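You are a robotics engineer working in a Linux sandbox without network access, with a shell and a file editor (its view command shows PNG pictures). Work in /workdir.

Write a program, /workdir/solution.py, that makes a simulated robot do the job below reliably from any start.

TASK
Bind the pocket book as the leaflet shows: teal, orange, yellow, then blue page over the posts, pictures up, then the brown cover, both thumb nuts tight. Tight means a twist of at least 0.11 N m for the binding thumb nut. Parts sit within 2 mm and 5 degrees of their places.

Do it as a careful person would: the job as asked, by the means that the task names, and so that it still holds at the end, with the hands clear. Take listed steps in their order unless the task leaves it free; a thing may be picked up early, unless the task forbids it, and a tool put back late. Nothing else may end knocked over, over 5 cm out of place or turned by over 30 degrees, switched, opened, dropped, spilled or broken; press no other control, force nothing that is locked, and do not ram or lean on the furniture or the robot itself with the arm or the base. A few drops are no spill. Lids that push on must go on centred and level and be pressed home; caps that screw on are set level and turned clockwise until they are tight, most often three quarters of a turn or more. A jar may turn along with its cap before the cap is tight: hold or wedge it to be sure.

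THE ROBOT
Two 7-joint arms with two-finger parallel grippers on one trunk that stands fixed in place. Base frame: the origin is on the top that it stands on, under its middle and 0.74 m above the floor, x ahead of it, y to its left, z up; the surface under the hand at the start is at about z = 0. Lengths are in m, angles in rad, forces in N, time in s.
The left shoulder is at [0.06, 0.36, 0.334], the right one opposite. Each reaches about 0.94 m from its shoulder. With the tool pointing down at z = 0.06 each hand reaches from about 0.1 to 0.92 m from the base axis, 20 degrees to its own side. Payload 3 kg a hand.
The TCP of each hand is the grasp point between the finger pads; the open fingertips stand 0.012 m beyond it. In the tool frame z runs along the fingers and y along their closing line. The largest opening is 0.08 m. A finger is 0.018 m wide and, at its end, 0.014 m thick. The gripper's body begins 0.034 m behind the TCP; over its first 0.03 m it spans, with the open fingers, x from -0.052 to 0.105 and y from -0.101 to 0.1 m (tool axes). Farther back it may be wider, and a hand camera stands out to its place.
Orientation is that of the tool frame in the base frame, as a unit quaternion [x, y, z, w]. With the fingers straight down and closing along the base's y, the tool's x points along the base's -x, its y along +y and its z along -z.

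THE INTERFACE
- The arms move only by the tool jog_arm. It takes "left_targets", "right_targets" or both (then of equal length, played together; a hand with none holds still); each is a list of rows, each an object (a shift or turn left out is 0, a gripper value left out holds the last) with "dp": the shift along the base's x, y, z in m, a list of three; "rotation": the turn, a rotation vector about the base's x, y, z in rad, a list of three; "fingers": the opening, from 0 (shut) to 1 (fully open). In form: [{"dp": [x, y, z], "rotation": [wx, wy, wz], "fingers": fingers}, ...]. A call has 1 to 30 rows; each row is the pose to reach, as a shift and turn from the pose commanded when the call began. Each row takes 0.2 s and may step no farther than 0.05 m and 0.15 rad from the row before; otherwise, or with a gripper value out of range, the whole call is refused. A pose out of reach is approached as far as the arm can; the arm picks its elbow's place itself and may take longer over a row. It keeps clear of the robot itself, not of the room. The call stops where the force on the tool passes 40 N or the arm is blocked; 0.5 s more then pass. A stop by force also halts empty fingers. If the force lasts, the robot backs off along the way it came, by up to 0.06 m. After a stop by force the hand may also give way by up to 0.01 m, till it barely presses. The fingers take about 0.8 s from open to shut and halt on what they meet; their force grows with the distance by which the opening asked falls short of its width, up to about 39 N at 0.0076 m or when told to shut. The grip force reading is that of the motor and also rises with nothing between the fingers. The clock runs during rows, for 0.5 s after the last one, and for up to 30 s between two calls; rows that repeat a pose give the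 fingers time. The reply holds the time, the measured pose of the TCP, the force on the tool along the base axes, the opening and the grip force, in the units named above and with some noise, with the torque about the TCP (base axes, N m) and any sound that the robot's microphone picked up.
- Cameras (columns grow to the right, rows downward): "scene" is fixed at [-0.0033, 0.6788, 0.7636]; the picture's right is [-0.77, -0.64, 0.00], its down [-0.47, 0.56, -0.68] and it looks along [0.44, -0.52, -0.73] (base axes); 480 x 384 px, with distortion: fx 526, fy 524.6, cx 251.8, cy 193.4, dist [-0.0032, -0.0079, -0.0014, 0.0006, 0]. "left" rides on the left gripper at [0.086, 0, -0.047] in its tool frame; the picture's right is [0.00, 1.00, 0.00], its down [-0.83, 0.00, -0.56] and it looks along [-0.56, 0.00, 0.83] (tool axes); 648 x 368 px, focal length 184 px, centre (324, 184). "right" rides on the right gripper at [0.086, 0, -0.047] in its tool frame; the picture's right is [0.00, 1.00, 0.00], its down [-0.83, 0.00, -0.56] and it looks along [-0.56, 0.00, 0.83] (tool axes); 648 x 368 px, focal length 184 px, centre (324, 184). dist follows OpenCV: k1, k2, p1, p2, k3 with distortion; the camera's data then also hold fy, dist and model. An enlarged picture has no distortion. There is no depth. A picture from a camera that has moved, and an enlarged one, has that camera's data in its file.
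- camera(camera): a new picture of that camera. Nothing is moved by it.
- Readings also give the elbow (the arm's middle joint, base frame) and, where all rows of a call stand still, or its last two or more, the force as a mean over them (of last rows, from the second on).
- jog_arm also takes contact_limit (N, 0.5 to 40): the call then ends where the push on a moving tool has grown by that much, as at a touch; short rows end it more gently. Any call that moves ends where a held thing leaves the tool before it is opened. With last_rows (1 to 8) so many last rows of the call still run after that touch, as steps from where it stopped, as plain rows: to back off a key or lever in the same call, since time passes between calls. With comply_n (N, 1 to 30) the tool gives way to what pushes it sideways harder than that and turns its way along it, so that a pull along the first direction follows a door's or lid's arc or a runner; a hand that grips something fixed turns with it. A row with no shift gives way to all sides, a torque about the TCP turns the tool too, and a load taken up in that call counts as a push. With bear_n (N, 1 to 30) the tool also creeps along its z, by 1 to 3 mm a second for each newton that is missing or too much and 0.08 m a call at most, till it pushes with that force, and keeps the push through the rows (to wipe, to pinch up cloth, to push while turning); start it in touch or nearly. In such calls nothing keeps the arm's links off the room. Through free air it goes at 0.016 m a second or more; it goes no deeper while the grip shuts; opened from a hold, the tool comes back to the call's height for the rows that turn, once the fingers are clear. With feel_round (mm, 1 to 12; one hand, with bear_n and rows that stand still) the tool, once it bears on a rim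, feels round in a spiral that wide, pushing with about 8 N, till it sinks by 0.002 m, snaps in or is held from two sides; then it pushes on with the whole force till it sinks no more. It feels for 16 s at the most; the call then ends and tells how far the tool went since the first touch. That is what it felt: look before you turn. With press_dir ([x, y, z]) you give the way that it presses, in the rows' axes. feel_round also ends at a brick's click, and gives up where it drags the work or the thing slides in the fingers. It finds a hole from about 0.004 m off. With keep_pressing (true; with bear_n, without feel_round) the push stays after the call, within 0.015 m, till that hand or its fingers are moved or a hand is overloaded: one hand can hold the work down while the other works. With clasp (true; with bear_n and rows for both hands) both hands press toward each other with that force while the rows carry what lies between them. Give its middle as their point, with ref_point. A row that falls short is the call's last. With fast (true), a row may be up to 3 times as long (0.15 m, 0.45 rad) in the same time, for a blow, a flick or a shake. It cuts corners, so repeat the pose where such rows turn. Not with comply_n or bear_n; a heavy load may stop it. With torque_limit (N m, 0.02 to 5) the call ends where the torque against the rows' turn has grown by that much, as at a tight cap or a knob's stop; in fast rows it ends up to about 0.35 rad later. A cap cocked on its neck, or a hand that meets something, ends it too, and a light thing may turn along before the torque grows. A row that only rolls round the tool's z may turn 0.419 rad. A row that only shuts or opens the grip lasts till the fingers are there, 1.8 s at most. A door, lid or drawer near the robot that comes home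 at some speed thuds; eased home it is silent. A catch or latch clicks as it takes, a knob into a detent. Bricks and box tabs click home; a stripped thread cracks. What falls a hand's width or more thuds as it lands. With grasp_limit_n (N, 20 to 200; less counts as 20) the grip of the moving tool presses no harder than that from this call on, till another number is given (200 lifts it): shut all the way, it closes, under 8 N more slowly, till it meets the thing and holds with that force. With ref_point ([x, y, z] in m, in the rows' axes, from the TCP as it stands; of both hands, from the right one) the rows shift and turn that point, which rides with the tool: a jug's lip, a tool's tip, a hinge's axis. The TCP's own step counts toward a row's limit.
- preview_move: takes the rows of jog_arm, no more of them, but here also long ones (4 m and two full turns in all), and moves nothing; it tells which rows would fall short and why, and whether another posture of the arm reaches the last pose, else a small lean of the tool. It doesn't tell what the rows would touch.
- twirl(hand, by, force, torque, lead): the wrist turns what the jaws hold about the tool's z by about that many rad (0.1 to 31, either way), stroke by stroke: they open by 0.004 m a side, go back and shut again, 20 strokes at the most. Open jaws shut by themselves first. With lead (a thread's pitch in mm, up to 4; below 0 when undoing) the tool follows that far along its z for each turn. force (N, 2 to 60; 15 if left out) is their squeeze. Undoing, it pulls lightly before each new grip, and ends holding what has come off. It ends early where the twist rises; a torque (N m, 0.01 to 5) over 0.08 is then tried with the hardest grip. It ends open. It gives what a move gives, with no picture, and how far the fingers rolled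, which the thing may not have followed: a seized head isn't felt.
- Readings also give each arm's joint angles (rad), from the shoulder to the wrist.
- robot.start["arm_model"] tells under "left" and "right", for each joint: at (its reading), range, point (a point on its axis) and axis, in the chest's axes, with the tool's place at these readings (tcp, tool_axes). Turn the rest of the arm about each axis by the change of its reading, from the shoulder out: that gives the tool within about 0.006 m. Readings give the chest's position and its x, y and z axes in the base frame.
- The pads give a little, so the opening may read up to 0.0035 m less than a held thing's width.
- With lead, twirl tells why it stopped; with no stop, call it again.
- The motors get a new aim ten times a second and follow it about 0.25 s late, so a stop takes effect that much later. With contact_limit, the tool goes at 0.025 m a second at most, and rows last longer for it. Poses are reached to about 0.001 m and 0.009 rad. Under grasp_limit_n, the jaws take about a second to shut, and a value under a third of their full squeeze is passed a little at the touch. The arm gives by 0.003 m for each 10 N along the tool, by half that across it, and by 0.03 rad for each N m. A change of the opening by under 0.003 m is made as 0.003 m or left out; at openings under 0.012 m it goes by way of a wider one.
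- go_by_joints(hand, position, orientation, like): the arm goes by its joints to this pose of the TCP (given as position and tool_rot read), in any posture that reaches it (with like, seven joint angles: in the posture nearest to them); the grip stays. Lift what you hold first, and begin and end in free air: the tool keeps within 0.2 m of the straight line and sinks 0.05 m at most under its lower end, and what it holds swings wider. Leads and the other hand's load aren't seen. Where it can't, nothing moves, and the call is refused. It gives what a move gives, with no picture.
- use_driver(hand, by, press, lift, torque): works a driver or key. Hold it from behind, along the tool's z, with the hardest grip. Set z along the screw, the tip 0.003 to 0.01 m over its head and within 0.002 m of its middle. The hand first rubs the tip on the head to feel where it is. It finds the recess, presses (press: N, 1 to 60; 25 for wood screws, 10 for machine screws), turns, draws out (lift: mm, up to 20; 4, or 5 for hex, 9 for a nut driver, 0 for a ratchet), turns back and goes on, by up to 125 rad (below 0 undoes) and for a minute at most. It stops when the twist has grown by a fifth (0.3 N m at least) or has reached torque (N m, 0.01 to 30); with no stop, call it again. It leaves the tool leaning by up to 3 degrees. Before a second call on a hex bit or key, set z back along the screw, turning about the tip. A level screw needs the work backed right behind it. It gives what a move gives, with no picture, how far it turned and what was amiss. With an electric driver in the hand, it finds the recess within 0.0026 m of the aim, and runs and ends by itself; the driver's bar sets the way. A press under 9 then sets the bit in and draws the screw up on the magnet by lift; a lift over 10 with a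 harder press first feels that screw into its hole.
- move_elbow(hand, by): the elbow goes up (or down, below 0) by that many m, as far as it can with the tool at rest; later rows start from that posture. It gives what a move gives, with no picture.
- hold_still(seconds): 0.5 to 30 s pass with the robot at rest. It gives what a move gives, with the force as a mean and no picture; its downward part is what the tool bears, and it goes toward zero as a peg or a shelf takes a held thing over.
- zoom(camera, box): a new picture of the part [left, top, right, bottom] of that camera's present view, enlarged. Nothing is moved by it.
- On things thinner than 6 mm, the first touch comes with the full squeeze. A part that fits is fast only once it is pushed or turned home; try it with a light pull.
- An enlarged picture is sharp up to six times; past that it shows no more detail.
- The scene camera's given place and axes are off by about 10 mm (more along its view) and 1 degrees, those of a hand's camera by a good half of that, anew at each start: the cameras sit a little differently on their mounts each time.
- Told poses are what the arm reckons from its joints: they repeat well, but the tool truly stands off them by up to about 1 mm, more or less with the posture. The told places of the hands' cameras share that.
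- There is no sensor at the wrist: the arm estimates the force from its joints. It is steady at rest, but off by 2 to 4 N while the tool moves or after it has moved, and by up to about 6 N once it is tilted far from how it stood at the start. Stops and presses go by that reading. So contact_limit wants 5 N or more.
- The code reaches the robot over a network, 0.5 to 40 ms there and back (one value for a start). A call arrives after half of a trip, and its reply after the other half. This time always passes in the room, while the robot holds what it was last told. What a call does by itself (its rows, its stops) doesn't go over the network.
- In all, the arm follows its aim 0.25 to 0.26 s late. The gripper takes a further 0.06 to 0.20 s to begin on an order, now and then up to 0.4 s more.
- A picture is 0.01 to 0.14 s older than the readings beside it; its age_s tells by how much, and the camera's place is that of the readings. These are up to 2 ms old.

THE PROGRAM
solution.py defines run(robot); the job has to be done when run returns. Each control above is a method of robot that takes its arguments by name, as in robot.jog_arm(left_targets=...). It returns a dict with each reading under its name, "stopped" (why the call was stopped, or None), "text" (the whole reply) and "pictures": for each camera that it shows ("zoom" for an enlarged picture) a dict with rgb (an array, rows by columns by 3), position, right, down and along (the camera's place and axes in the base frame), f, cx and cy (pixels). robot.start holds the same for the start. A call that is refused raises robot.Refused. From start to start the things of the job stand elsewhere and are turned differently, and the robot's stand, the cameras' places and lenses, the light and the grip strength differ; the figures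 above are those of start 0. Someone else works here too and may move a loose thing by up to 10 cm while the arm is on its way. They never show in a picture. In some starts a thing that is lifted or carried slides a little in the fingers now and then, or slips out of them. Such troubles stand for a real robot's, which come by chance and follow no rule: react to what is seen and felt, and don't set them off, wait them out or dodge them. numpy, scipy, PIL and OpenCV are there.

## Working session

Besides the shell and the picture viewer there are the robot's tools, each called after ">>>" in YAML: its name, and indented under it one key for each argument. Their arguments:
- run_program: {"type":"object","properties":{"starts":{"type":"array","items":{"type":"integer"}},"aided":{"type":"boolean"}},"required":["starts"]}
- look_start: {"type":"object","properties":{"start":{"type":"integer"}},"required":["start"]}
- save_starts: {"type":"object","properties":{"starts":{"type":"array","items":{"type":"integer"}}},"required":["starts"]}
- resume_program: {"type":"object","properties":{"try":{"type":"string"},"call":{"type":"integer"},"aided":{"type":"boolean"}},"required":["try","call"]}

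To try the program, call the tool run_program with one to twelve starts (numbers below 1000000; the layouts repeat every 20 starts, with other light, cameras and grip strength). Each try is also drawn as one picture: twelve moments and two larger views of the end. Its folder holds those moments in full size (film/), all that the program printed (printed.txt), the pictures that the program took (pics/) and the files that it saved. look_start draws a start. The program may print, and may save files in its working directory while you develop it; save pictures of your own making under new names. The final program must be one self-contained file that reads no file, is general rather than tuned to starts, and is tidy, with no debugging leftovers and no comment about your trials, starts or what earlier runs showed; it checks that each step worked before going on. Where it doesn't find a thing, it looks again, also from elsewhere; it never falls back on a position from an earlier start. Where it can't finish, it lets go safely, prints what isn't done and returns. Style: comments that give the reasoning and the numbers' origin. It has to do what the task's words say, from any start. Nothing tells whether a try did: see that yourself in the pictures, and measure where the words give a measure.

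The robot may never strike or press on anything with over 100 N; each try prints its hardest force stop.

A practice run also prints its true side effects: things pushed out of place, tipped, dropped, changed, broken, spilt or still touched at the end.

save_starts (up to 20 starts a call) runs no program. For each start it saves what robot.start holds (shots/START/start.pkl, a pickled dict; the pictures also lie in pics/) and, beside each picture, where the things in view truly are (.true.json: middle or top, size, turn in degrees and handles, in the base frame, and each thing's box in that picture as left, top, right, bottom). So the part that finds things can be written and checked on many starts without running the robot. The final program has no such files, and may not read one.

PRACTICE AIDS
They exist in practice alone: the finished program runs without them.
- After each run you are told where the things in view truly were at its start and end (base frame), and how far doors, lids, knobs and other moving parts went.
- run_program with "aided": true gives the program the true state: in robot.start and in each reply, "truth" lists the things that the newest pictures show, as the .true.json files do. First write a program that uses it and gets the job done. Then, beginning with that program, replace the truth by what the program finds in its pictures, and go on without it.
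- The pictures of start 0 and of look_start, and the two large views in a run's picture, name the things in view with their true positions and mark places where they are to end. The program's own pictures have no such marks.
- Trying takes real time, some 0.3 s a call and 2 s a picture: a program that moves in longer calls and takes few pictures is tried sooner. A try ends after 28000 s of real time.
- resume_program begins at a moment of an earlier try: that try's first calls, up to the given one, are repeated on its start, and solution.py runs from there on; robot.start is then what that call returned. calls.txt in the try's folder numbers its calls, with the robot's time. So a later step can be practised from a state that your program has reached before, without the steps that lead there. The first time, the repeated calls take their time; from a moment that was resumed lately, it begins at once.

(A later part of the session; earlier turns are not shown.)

```bash
cd /workdir; wc -l src/*.py dev/hooks.py; cat src/a_parts.py src/b_sight.py
```

```text
  280 src/a_parts.py
  131 src/b_sight.py
  148 src/c_search.py
  165 src/d_hand.py
  298 src/e_bench.py
  486 src/f_job.py
   64 dev/hooks.py
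 1572 total
from collections import namedtuple
from itertools import product

import cv2
import numpy as np
from scipy import ndimage
from scipy.spatial.transform import Rotation

MM = 0.001
UP = np.array([0.0, 0.0, 1.0])


# ---------------------------------------------------------------- poses

def pose(shift=(0, 0, 0), turn=(0, 0, 0)):
    """A 4 x 4 pose from a shift and a rotation vector."""
    result = np.eye(4)
    result[:3, :3] = Rotation.from_rotvec(turn).as_matrix()
    result[:3, 3] = shift
    return result


def inverse(frame):
    return np.linalg.inv(frame)


def carry(frame, points):
    """Points given in a frame, in the axes that the frame itself is given in."""
    return np.asarray(points, float) @ frame[:3, :3].T + frame[:3, 3]


def turn_of(frame):
    return Rotation.from_matrix(frame[:3, :3]).as_rotvec()


def yaw_of(frame):
    return np.arctan2(frame[1, 0] - frame[0, 1], frame[0, 0] + frame[1, 1])


def lean_of(frame):
    """The angle between a frame's z and the vertical."""
    return np.arccos(np.clip(frame[2, 2], -1, 1))


def wrap(angle):
    return (angle + np.pi) % (2 * np.pi) - np.pi


def unit(vectors):
    vectors = np.asarray(vectors, float)
    return vectors / np.maximum(np.linalg.norm(vectors, axis=-1, keepdims=True), 1e-12)


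def raised(frame, height):
    return pose(height * UP) @ frame


def level(point, yaw=0.0):
    return pose(point, (0, 0, yaw))


def tool(point, yaw=0.0, tilt=0.0):
    """A tool pose: fingers down and closing along y, then the wrist leaned
    toward +x by tilt, then the whole turned about the vertical by yaw."""
    return level(point, yaw) @ pose(turn=(0, tilt, 0)) @ pose(turn=(0, np.pi, 0))


# ---------------------------------------------------------------- shapes

class Block:
    """An upright prism with rounded corners, given in mm. With the largest
    corner radius it is a cylinder."""

    def __init__(self, middle, size, heights, radius=0.0, drawn=True):
        self.middle = np.array([*middle, sum(heights) / 2]) * MM
        self.half = np.array([*size, heights[1] - heights[0]]) * MM / 2
        self.radius = radius * MM
        self.round = 2 * radius >= max(size)
        self.drawn = drawn

    def gap(self, points):
        """The distance of points from the block, below 0 inside it."""
        out = np.abs(points - self.middle) - self.half
        corner = out[..., :2] + self.radius
        side = (np.linalg.norm(np.maximum(corner, 0), axis=-1)
                + np.minimum(corner.max(-1), 0) - self.radius)
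        both = np.stack([side, out[..., 2]], -1)
        return np.linalg.norm(np.maximum(both, 0), axis=-1) + np.minimum(both.max(-1), 0)

    def hides(self, points, eye):
        """Which points lie behind the block as seen from the eye."""
        skin = 0.1 * MM   # so that a block doesn't hide its own outline
        way = eye - points
        way[np.abs(way) < 1e-9] = 1e-9
        ends = np.stack([(self.middle + s * (self.half - skin) - points) / way for s in (-1, 1)])
        enter, leave = np.maximum(ends.min(0).max(1), 0), np.minimum(ends.max(0).min(1), 1)
        hidden = enter < leave
        if self.radius and hidden.any():
            along = np.linspace(enter[hidden], leave[hidden], 7)[..., None]
            hidden[hidden] = (self.gap(points[hidden] + along * way[hidden]) < -skin / 2).any(0)
        return hidden

    def rim(self):
        """Points round the block's side, from its middle, and their outward normals."""
        points, normals = [], []
        core = self.half[:2] - self.radius
        step = max(2 * MM, self.half.max() / 50)
        arc = (np.arange(10 if self.radius > 8 * MM else 4) + 0.5)
        for quarter, signs in enumerate([(1, 1), (-1, 1), (-1, -1), (1, -1)]):
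            if self.radius > MM:
                angles = (quarter + arc / len(arc)) * np.pi / 2
                normals += list(np.stack([np.cos(angles), np.sin(angles)], 1))
                points += list(core * signs + self.radius * np.array(normals[-len(arc):]))
            axis, sign = quarter % 2, signs[0]
            count = int(2 * core[1 - axis] / step)
            for share in (np.arange(count) + 0.5) / max(count, 1):
                normals.append(np.eye(2)[axis] * sign)
                points.append(self.half[:2] * normals[-1]
                              + np.eye(2)[1 - axis] * core[1 - axis] * (2 * share - 1))
        return np.pad(points, ((0, 0), (0, 1))), np.pad(normals, ((0, 0), (0, 1)))


def cylinder(middle, diameter, heights, drawn=True):
    return Block(middle, (diameter, diameter), heights, diameter / 2, drawn)


class Thing:
    """A rigid thing made of blocks, and where it is believed to be. Marks are
    flat outlines on its faces, such as the rims of holes."""

    def __init__(self, name, blocks, marks=()):
        self.name, self.blocks, self.pose = name, blocks, None
        points, tangents, drawn = [], [], []
        for block in [*blocks, *marks]:
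            rim, normals = block.rim()
            if block in blocks:
                # Where one block adjoins another (a page and its tab) there is no edge.
                beyond = block.middle + rim + 0.3 * MM * normals
                free = np.all([b.gap(beyond) > 0 for b in blocks], 0)
                rim, normals = rim[free], normals[free]
            for height in {block.half[2], -block.half[2]}:
                points.append(block.middle + rim + height * UP)
                tangents.append(np.cross(UP, normals))
                drawn += [block.drawn] * len(rim)
        self.hull = np.concatenate(points)
        self.rims, self.tangents = self.hull[drawn], np.concatenate(tangents)[drawn]

    @property
    def place(self):
        return self.pose[:3, 3]

    @property
    def points(self):
        return carry(self.pose, self.hull)

    def at(self, frame):
        """A copy of the thing at another pose."""
        twin = Thing.__new__(Thing)
        twin.__dict__.update(self.__dict__, pose=frame.copy())
        return twin

    def gap(self, points):
        local = carry(inverse(self.pose), points)
        return np.min([block.gap(local) for block in self.blocks], 0)

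    def distance(self, other):
        """How near two things come to each other; below 0 where they overlap."""
        mine, theirs = self.points, other.points
        apart = max((mine.min(0) - theirs.max(0)).max(), (theirs.min(0) - mine.max(0)).max())
        return apart if apart > 0.04 else min(self.gap(theirs).min(), other.gap(mine).min())

    def hides(self, points, eye):
        back = inverse(self.pose)
        points, eye = carry(back, points), carry(back, eye)
        return np.any([block.hides(points, eye) for block in self.blocks], 0)

    def edges(self, eye):
        """Points on the thing's edges and their directions: the rims of its
        blocks, and the two lines along which a cylinder's side turns out of sight."""
        points, tangents = [self.rims], [self.tangents]
        eye = carry(inverse(self.pose), eye)
        for block in self.blocks:
            away = (eye - block.middle)[:2]
            if block.round and block.drawn and np.linalg.norm(away) > 1.2 * block.radius:
                spread = np.arccos(block.radius / np.linalg.norm(away))
                heights = np.arange(MM / 2 - block.half[2], block.half[2], MM)[:, None]
                for angle in np.arctan2(away[1], away[0]) + np.array([-spread, spread]):
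                    foot = block.radius * np.array([np.cos(angle), np.sin(angle), 0])
                    points.append(block.middle + foot + heights * UP)
                    tangents.append(np.tile(UP, (len(heights), 1)))
        return (carry(self.pose, np.concatenate(points)),
                np.concatenate(tangents) @ self.pose[:3, :3].T)


# ---------------------------------------------------------------- the kit
# Sizes in mm, measured in enlarged pictures of the parts. A flat part's origin
# is the middle of its underside, x runs along it and +y toward its holes.

SHEET = (120, 52)
POSTS = [(-38, 16), (38, 16)]
TABS = {"teal": -42, "orange": -14, "yellow": 14, "blue": 42}
ORDER = ["teal", "orange", "yellow", "blue", "brown"]
THICKNESS = {"back": 4, "teal": 3, "orange": 3, "yellow": 3, "blue": 3, "brown": 4}
POST_TOP = 27.5
NUT_WIDTH, NUT_HEIGHT = 22, 14
BOARD_TOP, MAT_TOP, RAIL_TOP = 9, 19, 17
BOARD, MAT = (200, 620), (150, 84)


def sheet_shape(name, floor=0):
    """The blocks and marks of a page or cover whose underside is at a height."""
    heights = (floor, floor + THICKNESS[name])
    blocks = [Block((0, 0), SHEET, heights, 4)]
    marks = [cylinder(post, 5.8, (z, z)) for post in POSTS for z in heights if name != "back"]
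    if name in TABS:
        blocks.append(Block((TABS[name], -26), (24, 16), heights, 3))
    if name == "brown":
        # Both sides of the gold line that frames its picture.
        marks += [Block((0, -7.6), (108 + line, 29.3 + line), heights[1:] * 2, 2.5) for line in (-0.9, 0.9)]
    return blocks, marks


def make_sheet(name):
    return Thing(name, *sheet_shape(name))


def post_blocks(floor):
    """The posts above a height; each ends in a chamfer."""
    return [cylinder(post, *size) for post in POSTS
            for size in [(4.8, (floor, POST_TOP - 1.5)), (3.5, (POST_TOP - 1.5, POST_TOP))]]


def make_book(count):
    """The back cover with its posts and so many layers on it."""
    blocks, floor = [], 0
    for name in ["back", *ORDER[:count]]:
        layer, marks = sheet_shape(name, floor)
        blocks, floor = layer + blocks, floor + THICKNESS[name]
    return Thing("book", blocks + post_blocks(floor), marks)


def stack_height(count):
    return sum(THICKNESS[name] for name in ["back", *ORDER[:count]])


def make_nut():
    """The origin is the middle of the collar's underside."""
    return Thing("nut", [cylinder((0, 0), NUT_WIDTH, (4, NUT_HEIGHT)), cylinder((0, 0), 12, (0, 4))],
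                 [cylinder((0, 0), 6, (NUT_HEIGHT, NUT_HEIGHT)), cylinder((0, 0), 8, (0, 0))])


def make_board():
    """The board with its mat, the rails that the pages wait on and two pegs."""
    rails = [Block((x, y), (5, 30), (BOARD_TOP, RAIL_TOP), drawn=False)
             for x in (-22, 22) for y in (-186, -102, 102, 186, 270)]
    pegs = [cylinder((x, -265), 4, (BOARD_TOP, 14), drawn=False) for x in (-35, 35)]
    return Thing("board", [Block((0, 0), MAT, (BOARD_TOP, MAT_TOP - 1)),
                           Block((0, 0), BOARD, (0, BOARD_TOP), drawn=False)] + rails + pegs)


def make_leaflet():
    """The origin is the middle of its foot; x runs up its face, which leans back by 30 degrees."""
    return Thing("leaflet", [Block((155, 0), (310, 420), (-100, 0))])


def make_fingers(opening):
    """The two fingers in the tool frame, at an opening in m."""
    half = opening / MM / 2
    return Thing("fingers", [Block((0, side * (half + thick / 2)), (wide, thick), reach)
                             for side in (-1, 1)
                             for wide, thick, reach in [(18, 14, (-4, 12)), (22, 25, (-34, -4))]])


def make_palm():
    """The rest of the hand in the tool frame: body, the box on its back, camera and wrist."""
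    return Thing("palm", [Block((0, 0), (60, 204), (-100, -34), 15),
                          Block((-26, 0), (52, 34), (-95, -40)),
                          Block((91, 0), (28, 28), (-68, -38)),
                          Block((55, 0), (60, 20), (-95, -60)),
                          cylinder((0, 0), 150, (-280, -100))])


# ---------------------------------------------------------------- pictures

class View:
    """A picture of a hand's camera. Its place is the told one, corrected by
    what that hand has learned about its camera's mount."""

    def __init__(self, picture, hand, hiders=()):
        self.rgb = np.asarray(picture["rgb"], np.float32)
        self.f = float(picture["f"])
        self.centre = np.array([picture["cx"], picture["cy"]], float) - 0.5
        self.told = np.eye(4)
        self.told[:3, :3] = Rotation.from_matrix(
            np.array([picture["right"], picture["down"], picture["along"]]).T).as_matrix()
        self.told[:3, 3] = picture["position"]
        self.hand, self.hiders = hand, hiders

    @property
    def frame(self):
        return self.told @ self.hand.correction

    def project(self, points):
        """The pixels of points, and their depths."""
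        local = carry(inverse(self.frame), points)
        depth = np.maximum(local[..., 2], 1e-3)
        return self.centre + self.f * local[..., :2] / depth[..., None], depth

    def shows(self, pixels, margin=2):
        limit = np.array(self.rgb.shape[1::-1]) - 1 - margin
        return ((pixels >= margin) & (pixels <= limit)).all(-1)

    def colours(self, pixels):
        """The colours at a two-dimensional array of pixels."""
        return cv2.remap(self.rgb, pixels.astype(np.float32), None, cv2.INTER_LINEAR,
                         borderMode=cv2.BORDER_REPLICATE)

    def outline(self, thing, others):
        """The visible points of a thing's edges: places, pixels, depths and
        the edges' normals in the picture."""
        eye = self.frame[:3, 3]
        points, tangents = thing.edges(eye)
        pixels, depth = self.project(points)
        along = self.project(points + MM * tangents)[0] - pixels
        # An edge that runs toward the camera is too short in the picture to tell anything.
        keep = self.shows(pixels) & (np.linalg.norm(along, axis=1) > 0.25 * MM * self.f / depth)
        for hider in [thing, *self.hiders, *others]:
            if keep.any():
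                keep[keep] = ~hider.hides(points[keep], eye)
        return points[keep], pixels[keep], depth[keep], unit(along[keep]) @ [[0, 1], [-1, 0]]

    def find_edges(self, pixels, normals, spread):
        """Look across each expected edge for steps in colour. Gives how far off
        they lie (a mean that favours strong steps within about spread pixels)
        and a weight from 0 to 1 for having found one."""
        blur = max(1.0, 0.12 * spread.mean())
        reach = int(2.5 * spread.mean() + 3 * blur + 2)
        offsets = np.arange(-reach, reach + 1)
        line = pixels[:, None] + offsets[:, None] * normals[:, None]
        aside = 1.5 * blur * (normals @ [[0, 1], [-1, 0]])[:, None]
        profile = sum(self.colours(line + k * aside) for k in (-1, 0, 1)) / 3
        slope = ndimage.gaussian_filter1d(profile, blur, axis=1, order=1) * 2.5 * max(blur, 1.3)
        # A shadow changes brightness but hardly hue, so a change of hue counts more.
        smooth = ndimage.gaussian_filter1d(profile, blur, axis=1)
        tone = unit(smooth + 10)
        plain = (slope ** 2).sum(2)
        hue = plain - (slope * tone).sum(2) ** 2
        step = np.sqrt(np.maximum(plain + 6 * hue, 0))
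        before, here, after = step[:, :-2], step[:, 1:-1], step[:, 2:]
        peak = (here > before) & (here >= after)
        where = offsets[1:-1] + peak * (after - before) / np.maximum(4 * here - 2 * before - 2 * after, 1e-9)
        here = here / (smooth[:, 1:-1].mean(2) + 40)
        # Wood grain and camera noise give steps of up to about 0.15.
        strength = peak * here ** 3 / (here ** 3 + 0.25 ** 3) * np.sqrt(here / (here.max(1, keepdims=True) + 1e-9))
        votes = strength * np.exp(-0.5 * (where / spread[:, None]) ** 2)
        total = votes.sum(1)
        return (votes * where).sum(1) / (total + 1e-9), np.minimum(total, 1)


def support(thing, views, others=(), tolerance=0.5 * MM):
    """The share of a thing's visible edges that the pictures bear out."""
    weights = [np.zeros(10)]   # a glimpse of a few points is no proof
    for view in views:
        _, pixels, depth, normals = view.outline(thing, others)
        if len(pixels):
            weights.append(view.find_edges(pixels, normals, np.maximum(tolerance * view.f / depth, 0.8))[1])
    return np.concatenate(weights).mean()


def fit(things, slacks, views, reach, others=(), calibrate=False):
    """Move things till their edges lie on the edges in the pictures.

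    A thing's slack says how far it may be from its present pose (m and rad,
    in its own axes); reach is how far off the edges are looked for at first.
    With calibrate, the mount of the camera that took the views is fitted too."""
    hand = views[0].hand
    priors = [thing.pose.copy() for thing in things]
    stiffness = np.concatenate(slacks) ** -2.0
    if calibrate:
        # The task gives a hand camera's error as a good half of 10 mm and 1 degree.
        stiffness = np.concatenate([stiffness, np.repeat([6 * MM, 0.012], 3) ** -2.0])
    for spread in [reach, *np.geomspace(reach, 0.3 * MM, 9), 0.3 * MM]:
        strays = [inverse(prior) @ thing.pose for prior, thing in zip(priors, things)]
        strays += [hand.correction] * calibrate
        normal = np.diag(stiffness)
        pull = -stiffness * np.concatenate([[*s[:3, 3], *turn_of(s)] for s in strays])
        for view in views:
            frame = view.frame
            for k, thing in enumerate(things):
                hiders = [*others, *(t for t in things if t is not thing)]
                points, pixels, depth, normals = view.outline(thing, hiders)
                if not len(points):
                    continue
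                window = np.maximum(spread * view.f / depth, 1.0)
                offset, weight = view.find_edges(pixels, normals, window)
                # How far an edge moves in the picture for a move of its point, in camera axes.
                slant = (normals * (pixels - view.centre)).sum(1) / view.f
                gain = np.column_stack([normals, -slant]) * (view.f / depth)[:, None]
                own = gain @ frame[:3, :3].T @ thing.pose[:3, :3]
                rows = np.zeros((len(points), len(stiffness)))
                rows[:, 6 * k:6 * k + 6] = np.hstack([own, np.cross(carry(inverse(thing.pose), points), own)])
                if calibrate:
                    rows[:, -6:] = -np.hstack([gain, np.cross(carry(inverse(frame), points), gain)])
                weighted = rows * (weight / window ** 2)[:, None]
                normal += weighted.T @ rows
                pull += weighted.T @ offset
        steps = np.linalg.solve(normal, pull).reshape(-1, 6)
        for thing, step in zip(things, steps):
            thing.pose = thing.pose @ pose(step[:3], step[3:])
        if calibrate:
            hand.correction = hand.correction @ pose(steps[-1, :3], steps[-1, 3:])
```

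```bash
cd /workdir; cat src/c_search.py src/d_hand.py
```

```text
# ---------------------------------------------------------------- searching

# Hues as log(red / green) and log(blue / green), less those of the table's
# wood in the same camera. That takes out the light and the camera's cast.
# Yellow has a second entry for where it is so bright that it washes out.
HUES = [("table", 0, 0), ("plywood", -0.09, 0.03), ("back", -0.12, 0.12), ("board", -0.18, 0.29),
        ("teal", -0.45, 0.28), ("orange", 0.23, -0.30), ("yellow", -0.15, -0.28), ("yellow", -0.25, -0.07),
        ("blue", -0.48, 0.68), ("brown", 0.04, 0.18), ("nut", 0.04, -0.55)]


def tones(rgb):
    """Brightness and the two hue values, all logarithmic."""
    logs = np.log(rgb + 8)
    return np.stack([logs.mean(-1), logs[..., 0] - logs[..., 1], logs[..., 2] - logs[..., 1]], -1)


def likeness(hues, name):
    """From 0 to 1: how much more the hues look like this thing's than like any other's."""
    odds = [np.exp(-((hues - hue) ** 2).sum(-1) / (2 * 0.1 ** 2)) + 1e-30 for _, *hue in HUES]
    return sum(odd for odd, entry in zip(odds, HUES) if entry[0] == name) / sum(odds)


class Chart:
    """What some views show of a plane, drawn to scale: its hues, brightness and edges."""

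    def __init__(self, views, plane, size, cell=2 * MM):
        self.plane, self.cell = plane, cell
        x, y = np.meshgrid(*[np.arange(-side / 2, side / 2, cell) for side in size], indexing="ij")
        points = carry(plane, np.stack([x, y, 0 * x], -1))
        self.points = points
        self.hues = np.zeros((*x.shape, 2), np.float32)
        self.light = np.zeros(x.shape, np.float32)
        self.edges = np.zeros(x.shape, np.complex64)
        best = np.zeros(x.shape)
        for view in views:
            eye = view.frame[:3, 3]
            pixels, depth = view.project(points)
            seen = view.shows(pixels)
            if not seen.any():
                continue
            for hider in view.hiders:
                seen[seen] = ~hider.hides(points[seen], eye)
            soft = cv2.GaussianBlur(view.rgb, (0, 0), max(0.5, 0.35 * cell * view.f / np.median(depth)))
            tone = tones(cv2.remap(soft, pixels.astype(np.float32), None, cv2.INTER_LINEAR,
                                   borderMode=cv2.BORDER_REPLICATE))
            # Squaring doubles the slope's angle, so that an edge's two sides count alike.
            slope = np.gradient(tone * (1, 2.5, 2.5), axis=0) + 1j * np.gradient(tone * (1, 2.5, 2.5), axis=1)
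            doubled = (slope ** 2).sum(-1)
            # Each cell is taken from the view that sees it best.
            detail = ndimage.binary_erosion(seen) * view.f / np.linalg.norm(points - eye, axis=-1) ** 2
            better = detail > best
            best[better] = detail[better]
            self.hues[better] = (tone[..., 1:] - view.hand.wood)[better]
            self.light[better] = (tone[..., 0] - np.median(tone[..., 0][seen]))[better]
            self.edges[better] = (doubled / (np.abs(doubled) + 0.1 ** 2))[better]

    def search(self, name, shape, count):
        """The best places for a block's outline filled with the named hue: a list
        of scores (0 to 2) and poses in the plane. Half turns aren't told apart."""
        like = likeness(self.hues, name).astype(np.float32)
        radius = int(np.hypot(*shape.half[:2]) / self.cell) + 4
        steps = np.arange(-radius, radius + 1) * self.cell
        grid = np.stack([*np.meshgrid(steps, steps, indexing="ij"), np.zeros((len(steps),) * 2)], -1)
        pillar = Block((0, 0), 2 * shape.half[:2] / MM, (-500, 500), shape.radius / MM)
        yaws = [0.0] if shape.round else np.radians(np.arange(-90, 90, 5))

        def match(field, kernel):
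            return cv2.filter2D(np.ascontiguousarray(field), -1, kernel.astype(np.float32),
                                borderType=cv2.BORDER_CONSTANT)

        scores = []
        for yaw in yaws:
            gap = pillar.gap(carry(level((0, 0, 0), -yaw), grid)) / self.cell
            band = np.exp(-0.5 * (gap / 0.8) ** 2)
            slope = np.gradient(gap, axis=0) + 1j * np.gradient(gap, axis=1)
            rim = band / band.sum() * slope ** 2
            inside, around = gap < -0.5, (gap > 1) & (gap < 3.5)
            scores.append(match(self.edges.real, rim.real) + match(self.edges.imag, rim.imag)
                          + match(like, inside / inside.sum() - 0.5 * around / around.sum()))
        score, which = np.max(scores, 0), np.argmax(scores, 0)
        found = []
        for _ in range(count):
            i, j = np.unravel_index(score.argmax(), score.shape)
            found.append((score[i, j], pose(self.points[i, j], turn_of(self.plane)) @ level((0, 0, 0), yaws[which[i, j]])))
            near = int(15 * MM / self.cell)
            score[max(i - near, 0):i + near + 1, max(j - near, 0):j + near + 1] = -1
        return found


# How far a fit may move a thing from its guess: x, y, z in m, then the turns in rad.
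FLAT = np.array([0.01, 0.01, 0.001, 0.005, 0.005, 0.1])
LOOSE = np.array([0.01, 0.01, 0.01, 0.3, 0.3, 0.2])


def best_fit(thing, guesses, slack, views, reach, others, enough=1.0):
    """Fit a thing from each guess in turn, or till one's support is enough.
    Leaves it at the best result and gives that one's support."""
    best = -1
    for guess in guesses:
        twin = thing.at(guess)
        # A guess at the wrong height is right in one view only, so that one comes first.
        for some in [views[:1], views][:len(views)]:
            fit([twin], [slack], some, reach, others)
        score = support(twin, views, others)
        if score > best:
            best, thing.pose = score, twin.pose
        if best >= enough:
            break
    return best


def along_sight(frame, view, height):
    """A pose slid along the camera's line of sight to a height."""
    sight = view.frame[:3, 3] - frame[:3, 3]
    return pose(sight * (height - frame[2, 3]) / sight[2]) @ frame


def sheet_guesses(top, thickness, leaning=False):
    """Ways for a flat part to lie with the middle of its top face at a pose."""
    leans = [(0, 0, 0)] + leaning * [(0.35, 0, 0), (-0.35, 0, 0), (0, 0.2, 0), (0, -0.2, 0), (np.pi, 0, 0)]
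    half = pose((0, 0, -thickness * MM / 2))
    return [top @ half @ level((0, 0, 0), yaw) @ pose(turn=lean) @ half for yaw in (0, np.pi) for lean in leans]


def nut_guesses(middle):
    """Ways for a nut to lie round a point: upright, leaning, on its side or upside down."""
    return [level(middle, 2 * np.pi * k / count) @ pose(turn=(0, lean, 0)) @ pose((0, 0, -8 * MM))
            for lean, count in [(0, 1), (np.pi / 4, 8), (np.pi / 2, 8), (np.pi, 1)] for k in range(count)]


def find_leaflet(chart, wood, beyond):
    """The leaflet is the large white patch past x = beyond. Of the straight lines
    that touch the patch from the robot's side, its foot is the one nearest its middle."""
    white = (np.linalg.norm(chart.hues + wood, axis=-1) < 0.22) & (chart.light > 0)
    white = ndimage.binary_opening(white & (chart.points[..., 0] > beyond), iterations=2)
    labels, count = ndimage.label(white)
    large = [k for k in range(1, count + 1) if (labels == k).sum() * chart.cell ** 2 > 0.05 ** 2]
    if not large:
        return None
    points = chart.points[np.isin(labels, large)]
    spans = {yaw: carry(level((0, 0, 0), -yaw), points) for yaw in np.radians(np.arange(-40, 41))}
    yaw = min(spans, key=lambda yaw: spans[yaw][:, 0].mean() - spans[yaw][:, 0].min())
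    front = spans[yaw][:, 0].min()
    foot = spans[yaw][spans[yaw][:, 0] < front + 0.02, 1]
    return make_leaflet().at(level((0, 0, 0), yaw) @ pose((front, (foot.min() + foot.max()) / 2, 0),
                                                          (0, -np.pi / 3, 0)))


# ---------------------------------------------------------------- the hands

class Setback(Exception):
    """A step didn't work; the hand withdraws, looks again and tries anew."""


class Cramped(Setback):
    """The fingers find no room at a thing."""


class Hand:
    """One arm with its gripper and camera."""

    FULL_OPENING = 0.08

    def __init__(self, robot, side):
        self.robot, self.side = robot, side
        self.sense = 1 if side == "right" else -1   # the left arm's joints are mirrored
        self.load, self.grip = None, None   # the thing in the grip, and its pose in the tool frame
        self.source = None                  # where that thing was taken from
        self.read(robot.start)
        self.aim, self.landings = self.pose.copy(), 0
        self.lens = View(robot.start["pictures"][side], self)
        self.mount = inverse(self.pose) @ self.lens.told
        self.correction = np.eye(4)
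        self.wood = None
        self.surveys = 0
        self.palm = make_palm().at(np.eye(4))
        self.model = {key: np.array(value, float) for key, value in robot.start["arm_model"][side].items()}
        self.chest = np.array(robot.start["chest position"])
        self.shoulder = self.chest + self.model["point"][0]

    def read(self, reply):
        side = self.side
        self.pose = pose(reply[f"{side}_position"], Rotation.from_quat(reply[f"{side}_tool_rot"]).as_rotvec())
        self.opening = reply[f"{side}_gripper_width"]
        self.fingers = make_fingers(self.opening).at(np.eye(4))
        self.force = np.array(reply.get(f"{side}_mean force", reply[f"{side}_contact_force"]))
        self.stopped = reply.get("stopped")
        if self.load:
            self.load.pose = self.pose @ self.grip

    def bearing(self, point):
        """The direction from the shoulder to a point."""
        return np.arctan2(*(point - self.shoulder)[1::-1])

    def heading(self, frame):
        """A tool pose's yaw, counted so that the wrist needn't pass its stop
        between any two. The middle of its range lies 0.8 rad off the bearing."""
        middle = self.bearing(frame[:3, 3]) + 0.8 * self.sense
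        return middle + wrap(yaw_of(frame @ tool((0, 0, 0))) - middle)

    def reaches(self, goal):
        """Whether the arm gets to a pose with its elbow up and its joints well
        inside their ranges. In other postures the elbow swings out into the room."""
        model, bearing = self.model, self.bearing(goal[:3, 3])
        angles = np.array([self.sense * bearing, 0.3, 0, 2.4, 0, 0.8, self.sense * (bearing - self.heading(goal))])
        for _ in range(25):
            frame, points, axes = pose(self.chest), [], []
            for point, axis, angle in zip(model["point"], unit(model["axis"]), angles - model["at"]):
                points.append(carry(frame, point))
                axes.append(frame[:3, :3] @ axis)
                joint = pose(point, angle * axis)
                joint[:3, 3] -= joint[:3, :3] @ point
                frame = frame @ joint
            tip = carry(frame, model["tcp"])
            turn = turn_of(goal[:3, :3] @ model["tool_axes"] @ frame[:3, :3].T)
            error = np.array([*(goal[:3, 3] - tip), *(0.3 * turn), -0.3 * angles[2]])
            if np.abs(error).max() < MM:
                margins = np.minimum(angles - model["range"][:, 0], model["range"][:, 1] - angles)
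                return (margins > (0.2, 0.2, 0.2, 0.06, 2.0, 0.55, 0.4)).all()
            slopes = np.vstack([np.cross(axes, tip - np.array(points)).T, 0.3 * np.transpose(axes), 0.3 * np.eye(7)[2]])
            step = slopes.T @ np.linalg.solve(slopes @ slopes.T + 1e-4 * np.eye(7), error)
            angles += step / max(1, 2 * np.abs(step).max())
        return False

    def way(self, start, goal, step):
        """The rows from one pose to another."""
        shift, yaw = goal[:3, 3] - start[:3, 3], self.heading(goal) - self.heading(start)
        count = int(np.ceil(abs(yaw) / 0.41))
        upright = np.linalg.norm(start[:3, 2] + UP) + np.linalg.norm(goal[:3, 2] + UP) < 0.03
        if upright and abs(yaw) > 0.15 and np.linalg.norm(shift) < count * MM:
            # A roll about the tool's own z may go at 0.419 rad a row, other turns at 0.15.
            turns = [start @ level((0, 0, 0), -yaw * k / count) for k in range(1, count + 1)]
        else:
            rest = turn_of(inverse(start) @ level((0, 0, 0), -yaw) @ goal)
            angle = np.linalg.norm(rest + yaw * start[2, :3])
            angle = max(angle, np.linalg.norm(rest + yaw * goal[2, :3]))
            count = int(np.ceil(max(np.linalg.norm(shift) / step, angle / 0.135, 1)))
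            turns = [level((0, 0, 0), yaw * k / count) @ start @ pose(turn=rest * k / count)
                     for k in range(1, count + 1)]
        for k, row in enumerate(turns, 1):
            row[:3, 3] = start[:3, 3] + shift * k / count
        return turns

    def move(self, *goals, step=0.04, opening=None, pressing=False, **limits):
        """Go through poses in straight lines. False if the robot stopped short.

        Rows count from the pose last commanded, which the robot doesn't tell and
        changes at a stop. So that pose is learned again from where the next moves
        land, unless they are pressing and so land short on purpose."""
        rows = [self.aim]
        for goal in goals:
            rows += self.way(rows[-1], goal, step)
            rows.append(rows[-1])   # the arm lags, and would cut the corner
        for first in range(1, len(rows), 30):
            targets = [{"dp": (row[:3, 3] - self.aim[:3, 3]).tolist(),
                        "rotation": turn_of(row @ inverse(self.aim)).tolist()} for row in rows[first:first + 30]]
            if opening is not None:
                targets[0]["fingers"] = opening / self.FULL_OPENING
            self.read(self.robot.jog_arm(**{f"{self.side}_targets": targets}, **limits))
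            dev_move(self, rows[first:first + 30][-1])  #DEV
            if self.stopped:
                self.aim, self.landings = self.pose.copy(), 0
                return False
            self.aim = rows[first:first + 30][-1]
        miss = inverse(self.aim) @ self.pose
        if not pressing and np.linalg.norm(miss[:3, 3]) < 10 * MM:
            self.landings = min(self.landings + 1, 6)
            self.aim = self.aim @ pose(miss[:3, 3] / self.landings, turn_of(miss) / self.landings)
        return True

    def go(self, *goals, **options):
        """A move through free air, which has to arrive."""
        if not self.move(*goals, **options):
            raise Setback(f"the {self.side} hand was stopped: {self.stopped}")
        if np.linalg.norm((self.pose - goals[-1])[:3, 3]) > 10 * MM:
            raise Setback(f"the {self.side} hand fell short of its goal")

    def feel(self, goal, step=5 * MM, **options):
        """A slow move that ends at a touch; True if there was none. The force
        reading is off by up to 4 N in motion, so a touch is 7 N."""
        return self.move(goal, step=step, contact_limit=7, **options)

    def set_fingers(self, opening, squeeze=200):
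        row = {"fingers": opening / self.FULL_OPENING}
        self.read(self.robot.jog_arm(**{f"{self.side}_targets": [row]}, grasp_limit_n=squeeze))

    def camera_to(self, point, distance, yaw, tilt):
        """The tool pose that has a point in the middle of the camera's picture."""
        camera = tool((0, 0, 0), yaw, tilt) @ self.mount @ self.correction
        return tool(point - carry(camera, (0, 0, distance)), yaw, tilt)

    def picture(self, box):
        size = self.lens.rgb.shape[1::-1]
        box = [int(np.clip(value, 0, limit)) for value, limit in zip(box, size * 2)]
        reply = self.robot.zoom(camera=self.side, box=box)
        body = Thing("body", self.palm.blocks[:1])
        view = View(reply["pictures"]["zoom"], self, [self.fingers.at(self.pose), body.at(self.pose)])
        dev_view(self, view, reply)  #DEV
        return view

    def look(self, *things, margin=8 * MM):
        """An enlarged picture of where some things are believed to be."""
        self.lens.told = self.pose @ self.mount
        pixels, depth = self.lens.project(np.concatenate([thing.points for thing in things]))
        border = (margin * self.lens.f / depth)[:, None]
        size = np.array(self.lens.rgb.shape[1::-1])
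        # Past six times an enlargement shows no more, so no box is smaller than a sixth.
        low = np.clip((pixels - border).min(0), 0, size * 5 / 6)
        high = np.clip((pixels + border).max(0), size / 6, size)
        middle, half = (low + high) / 2, np.maximum((high - low) / 2, size / 12)
        return self.picture([*(middle - half), *(middle + half)])
```

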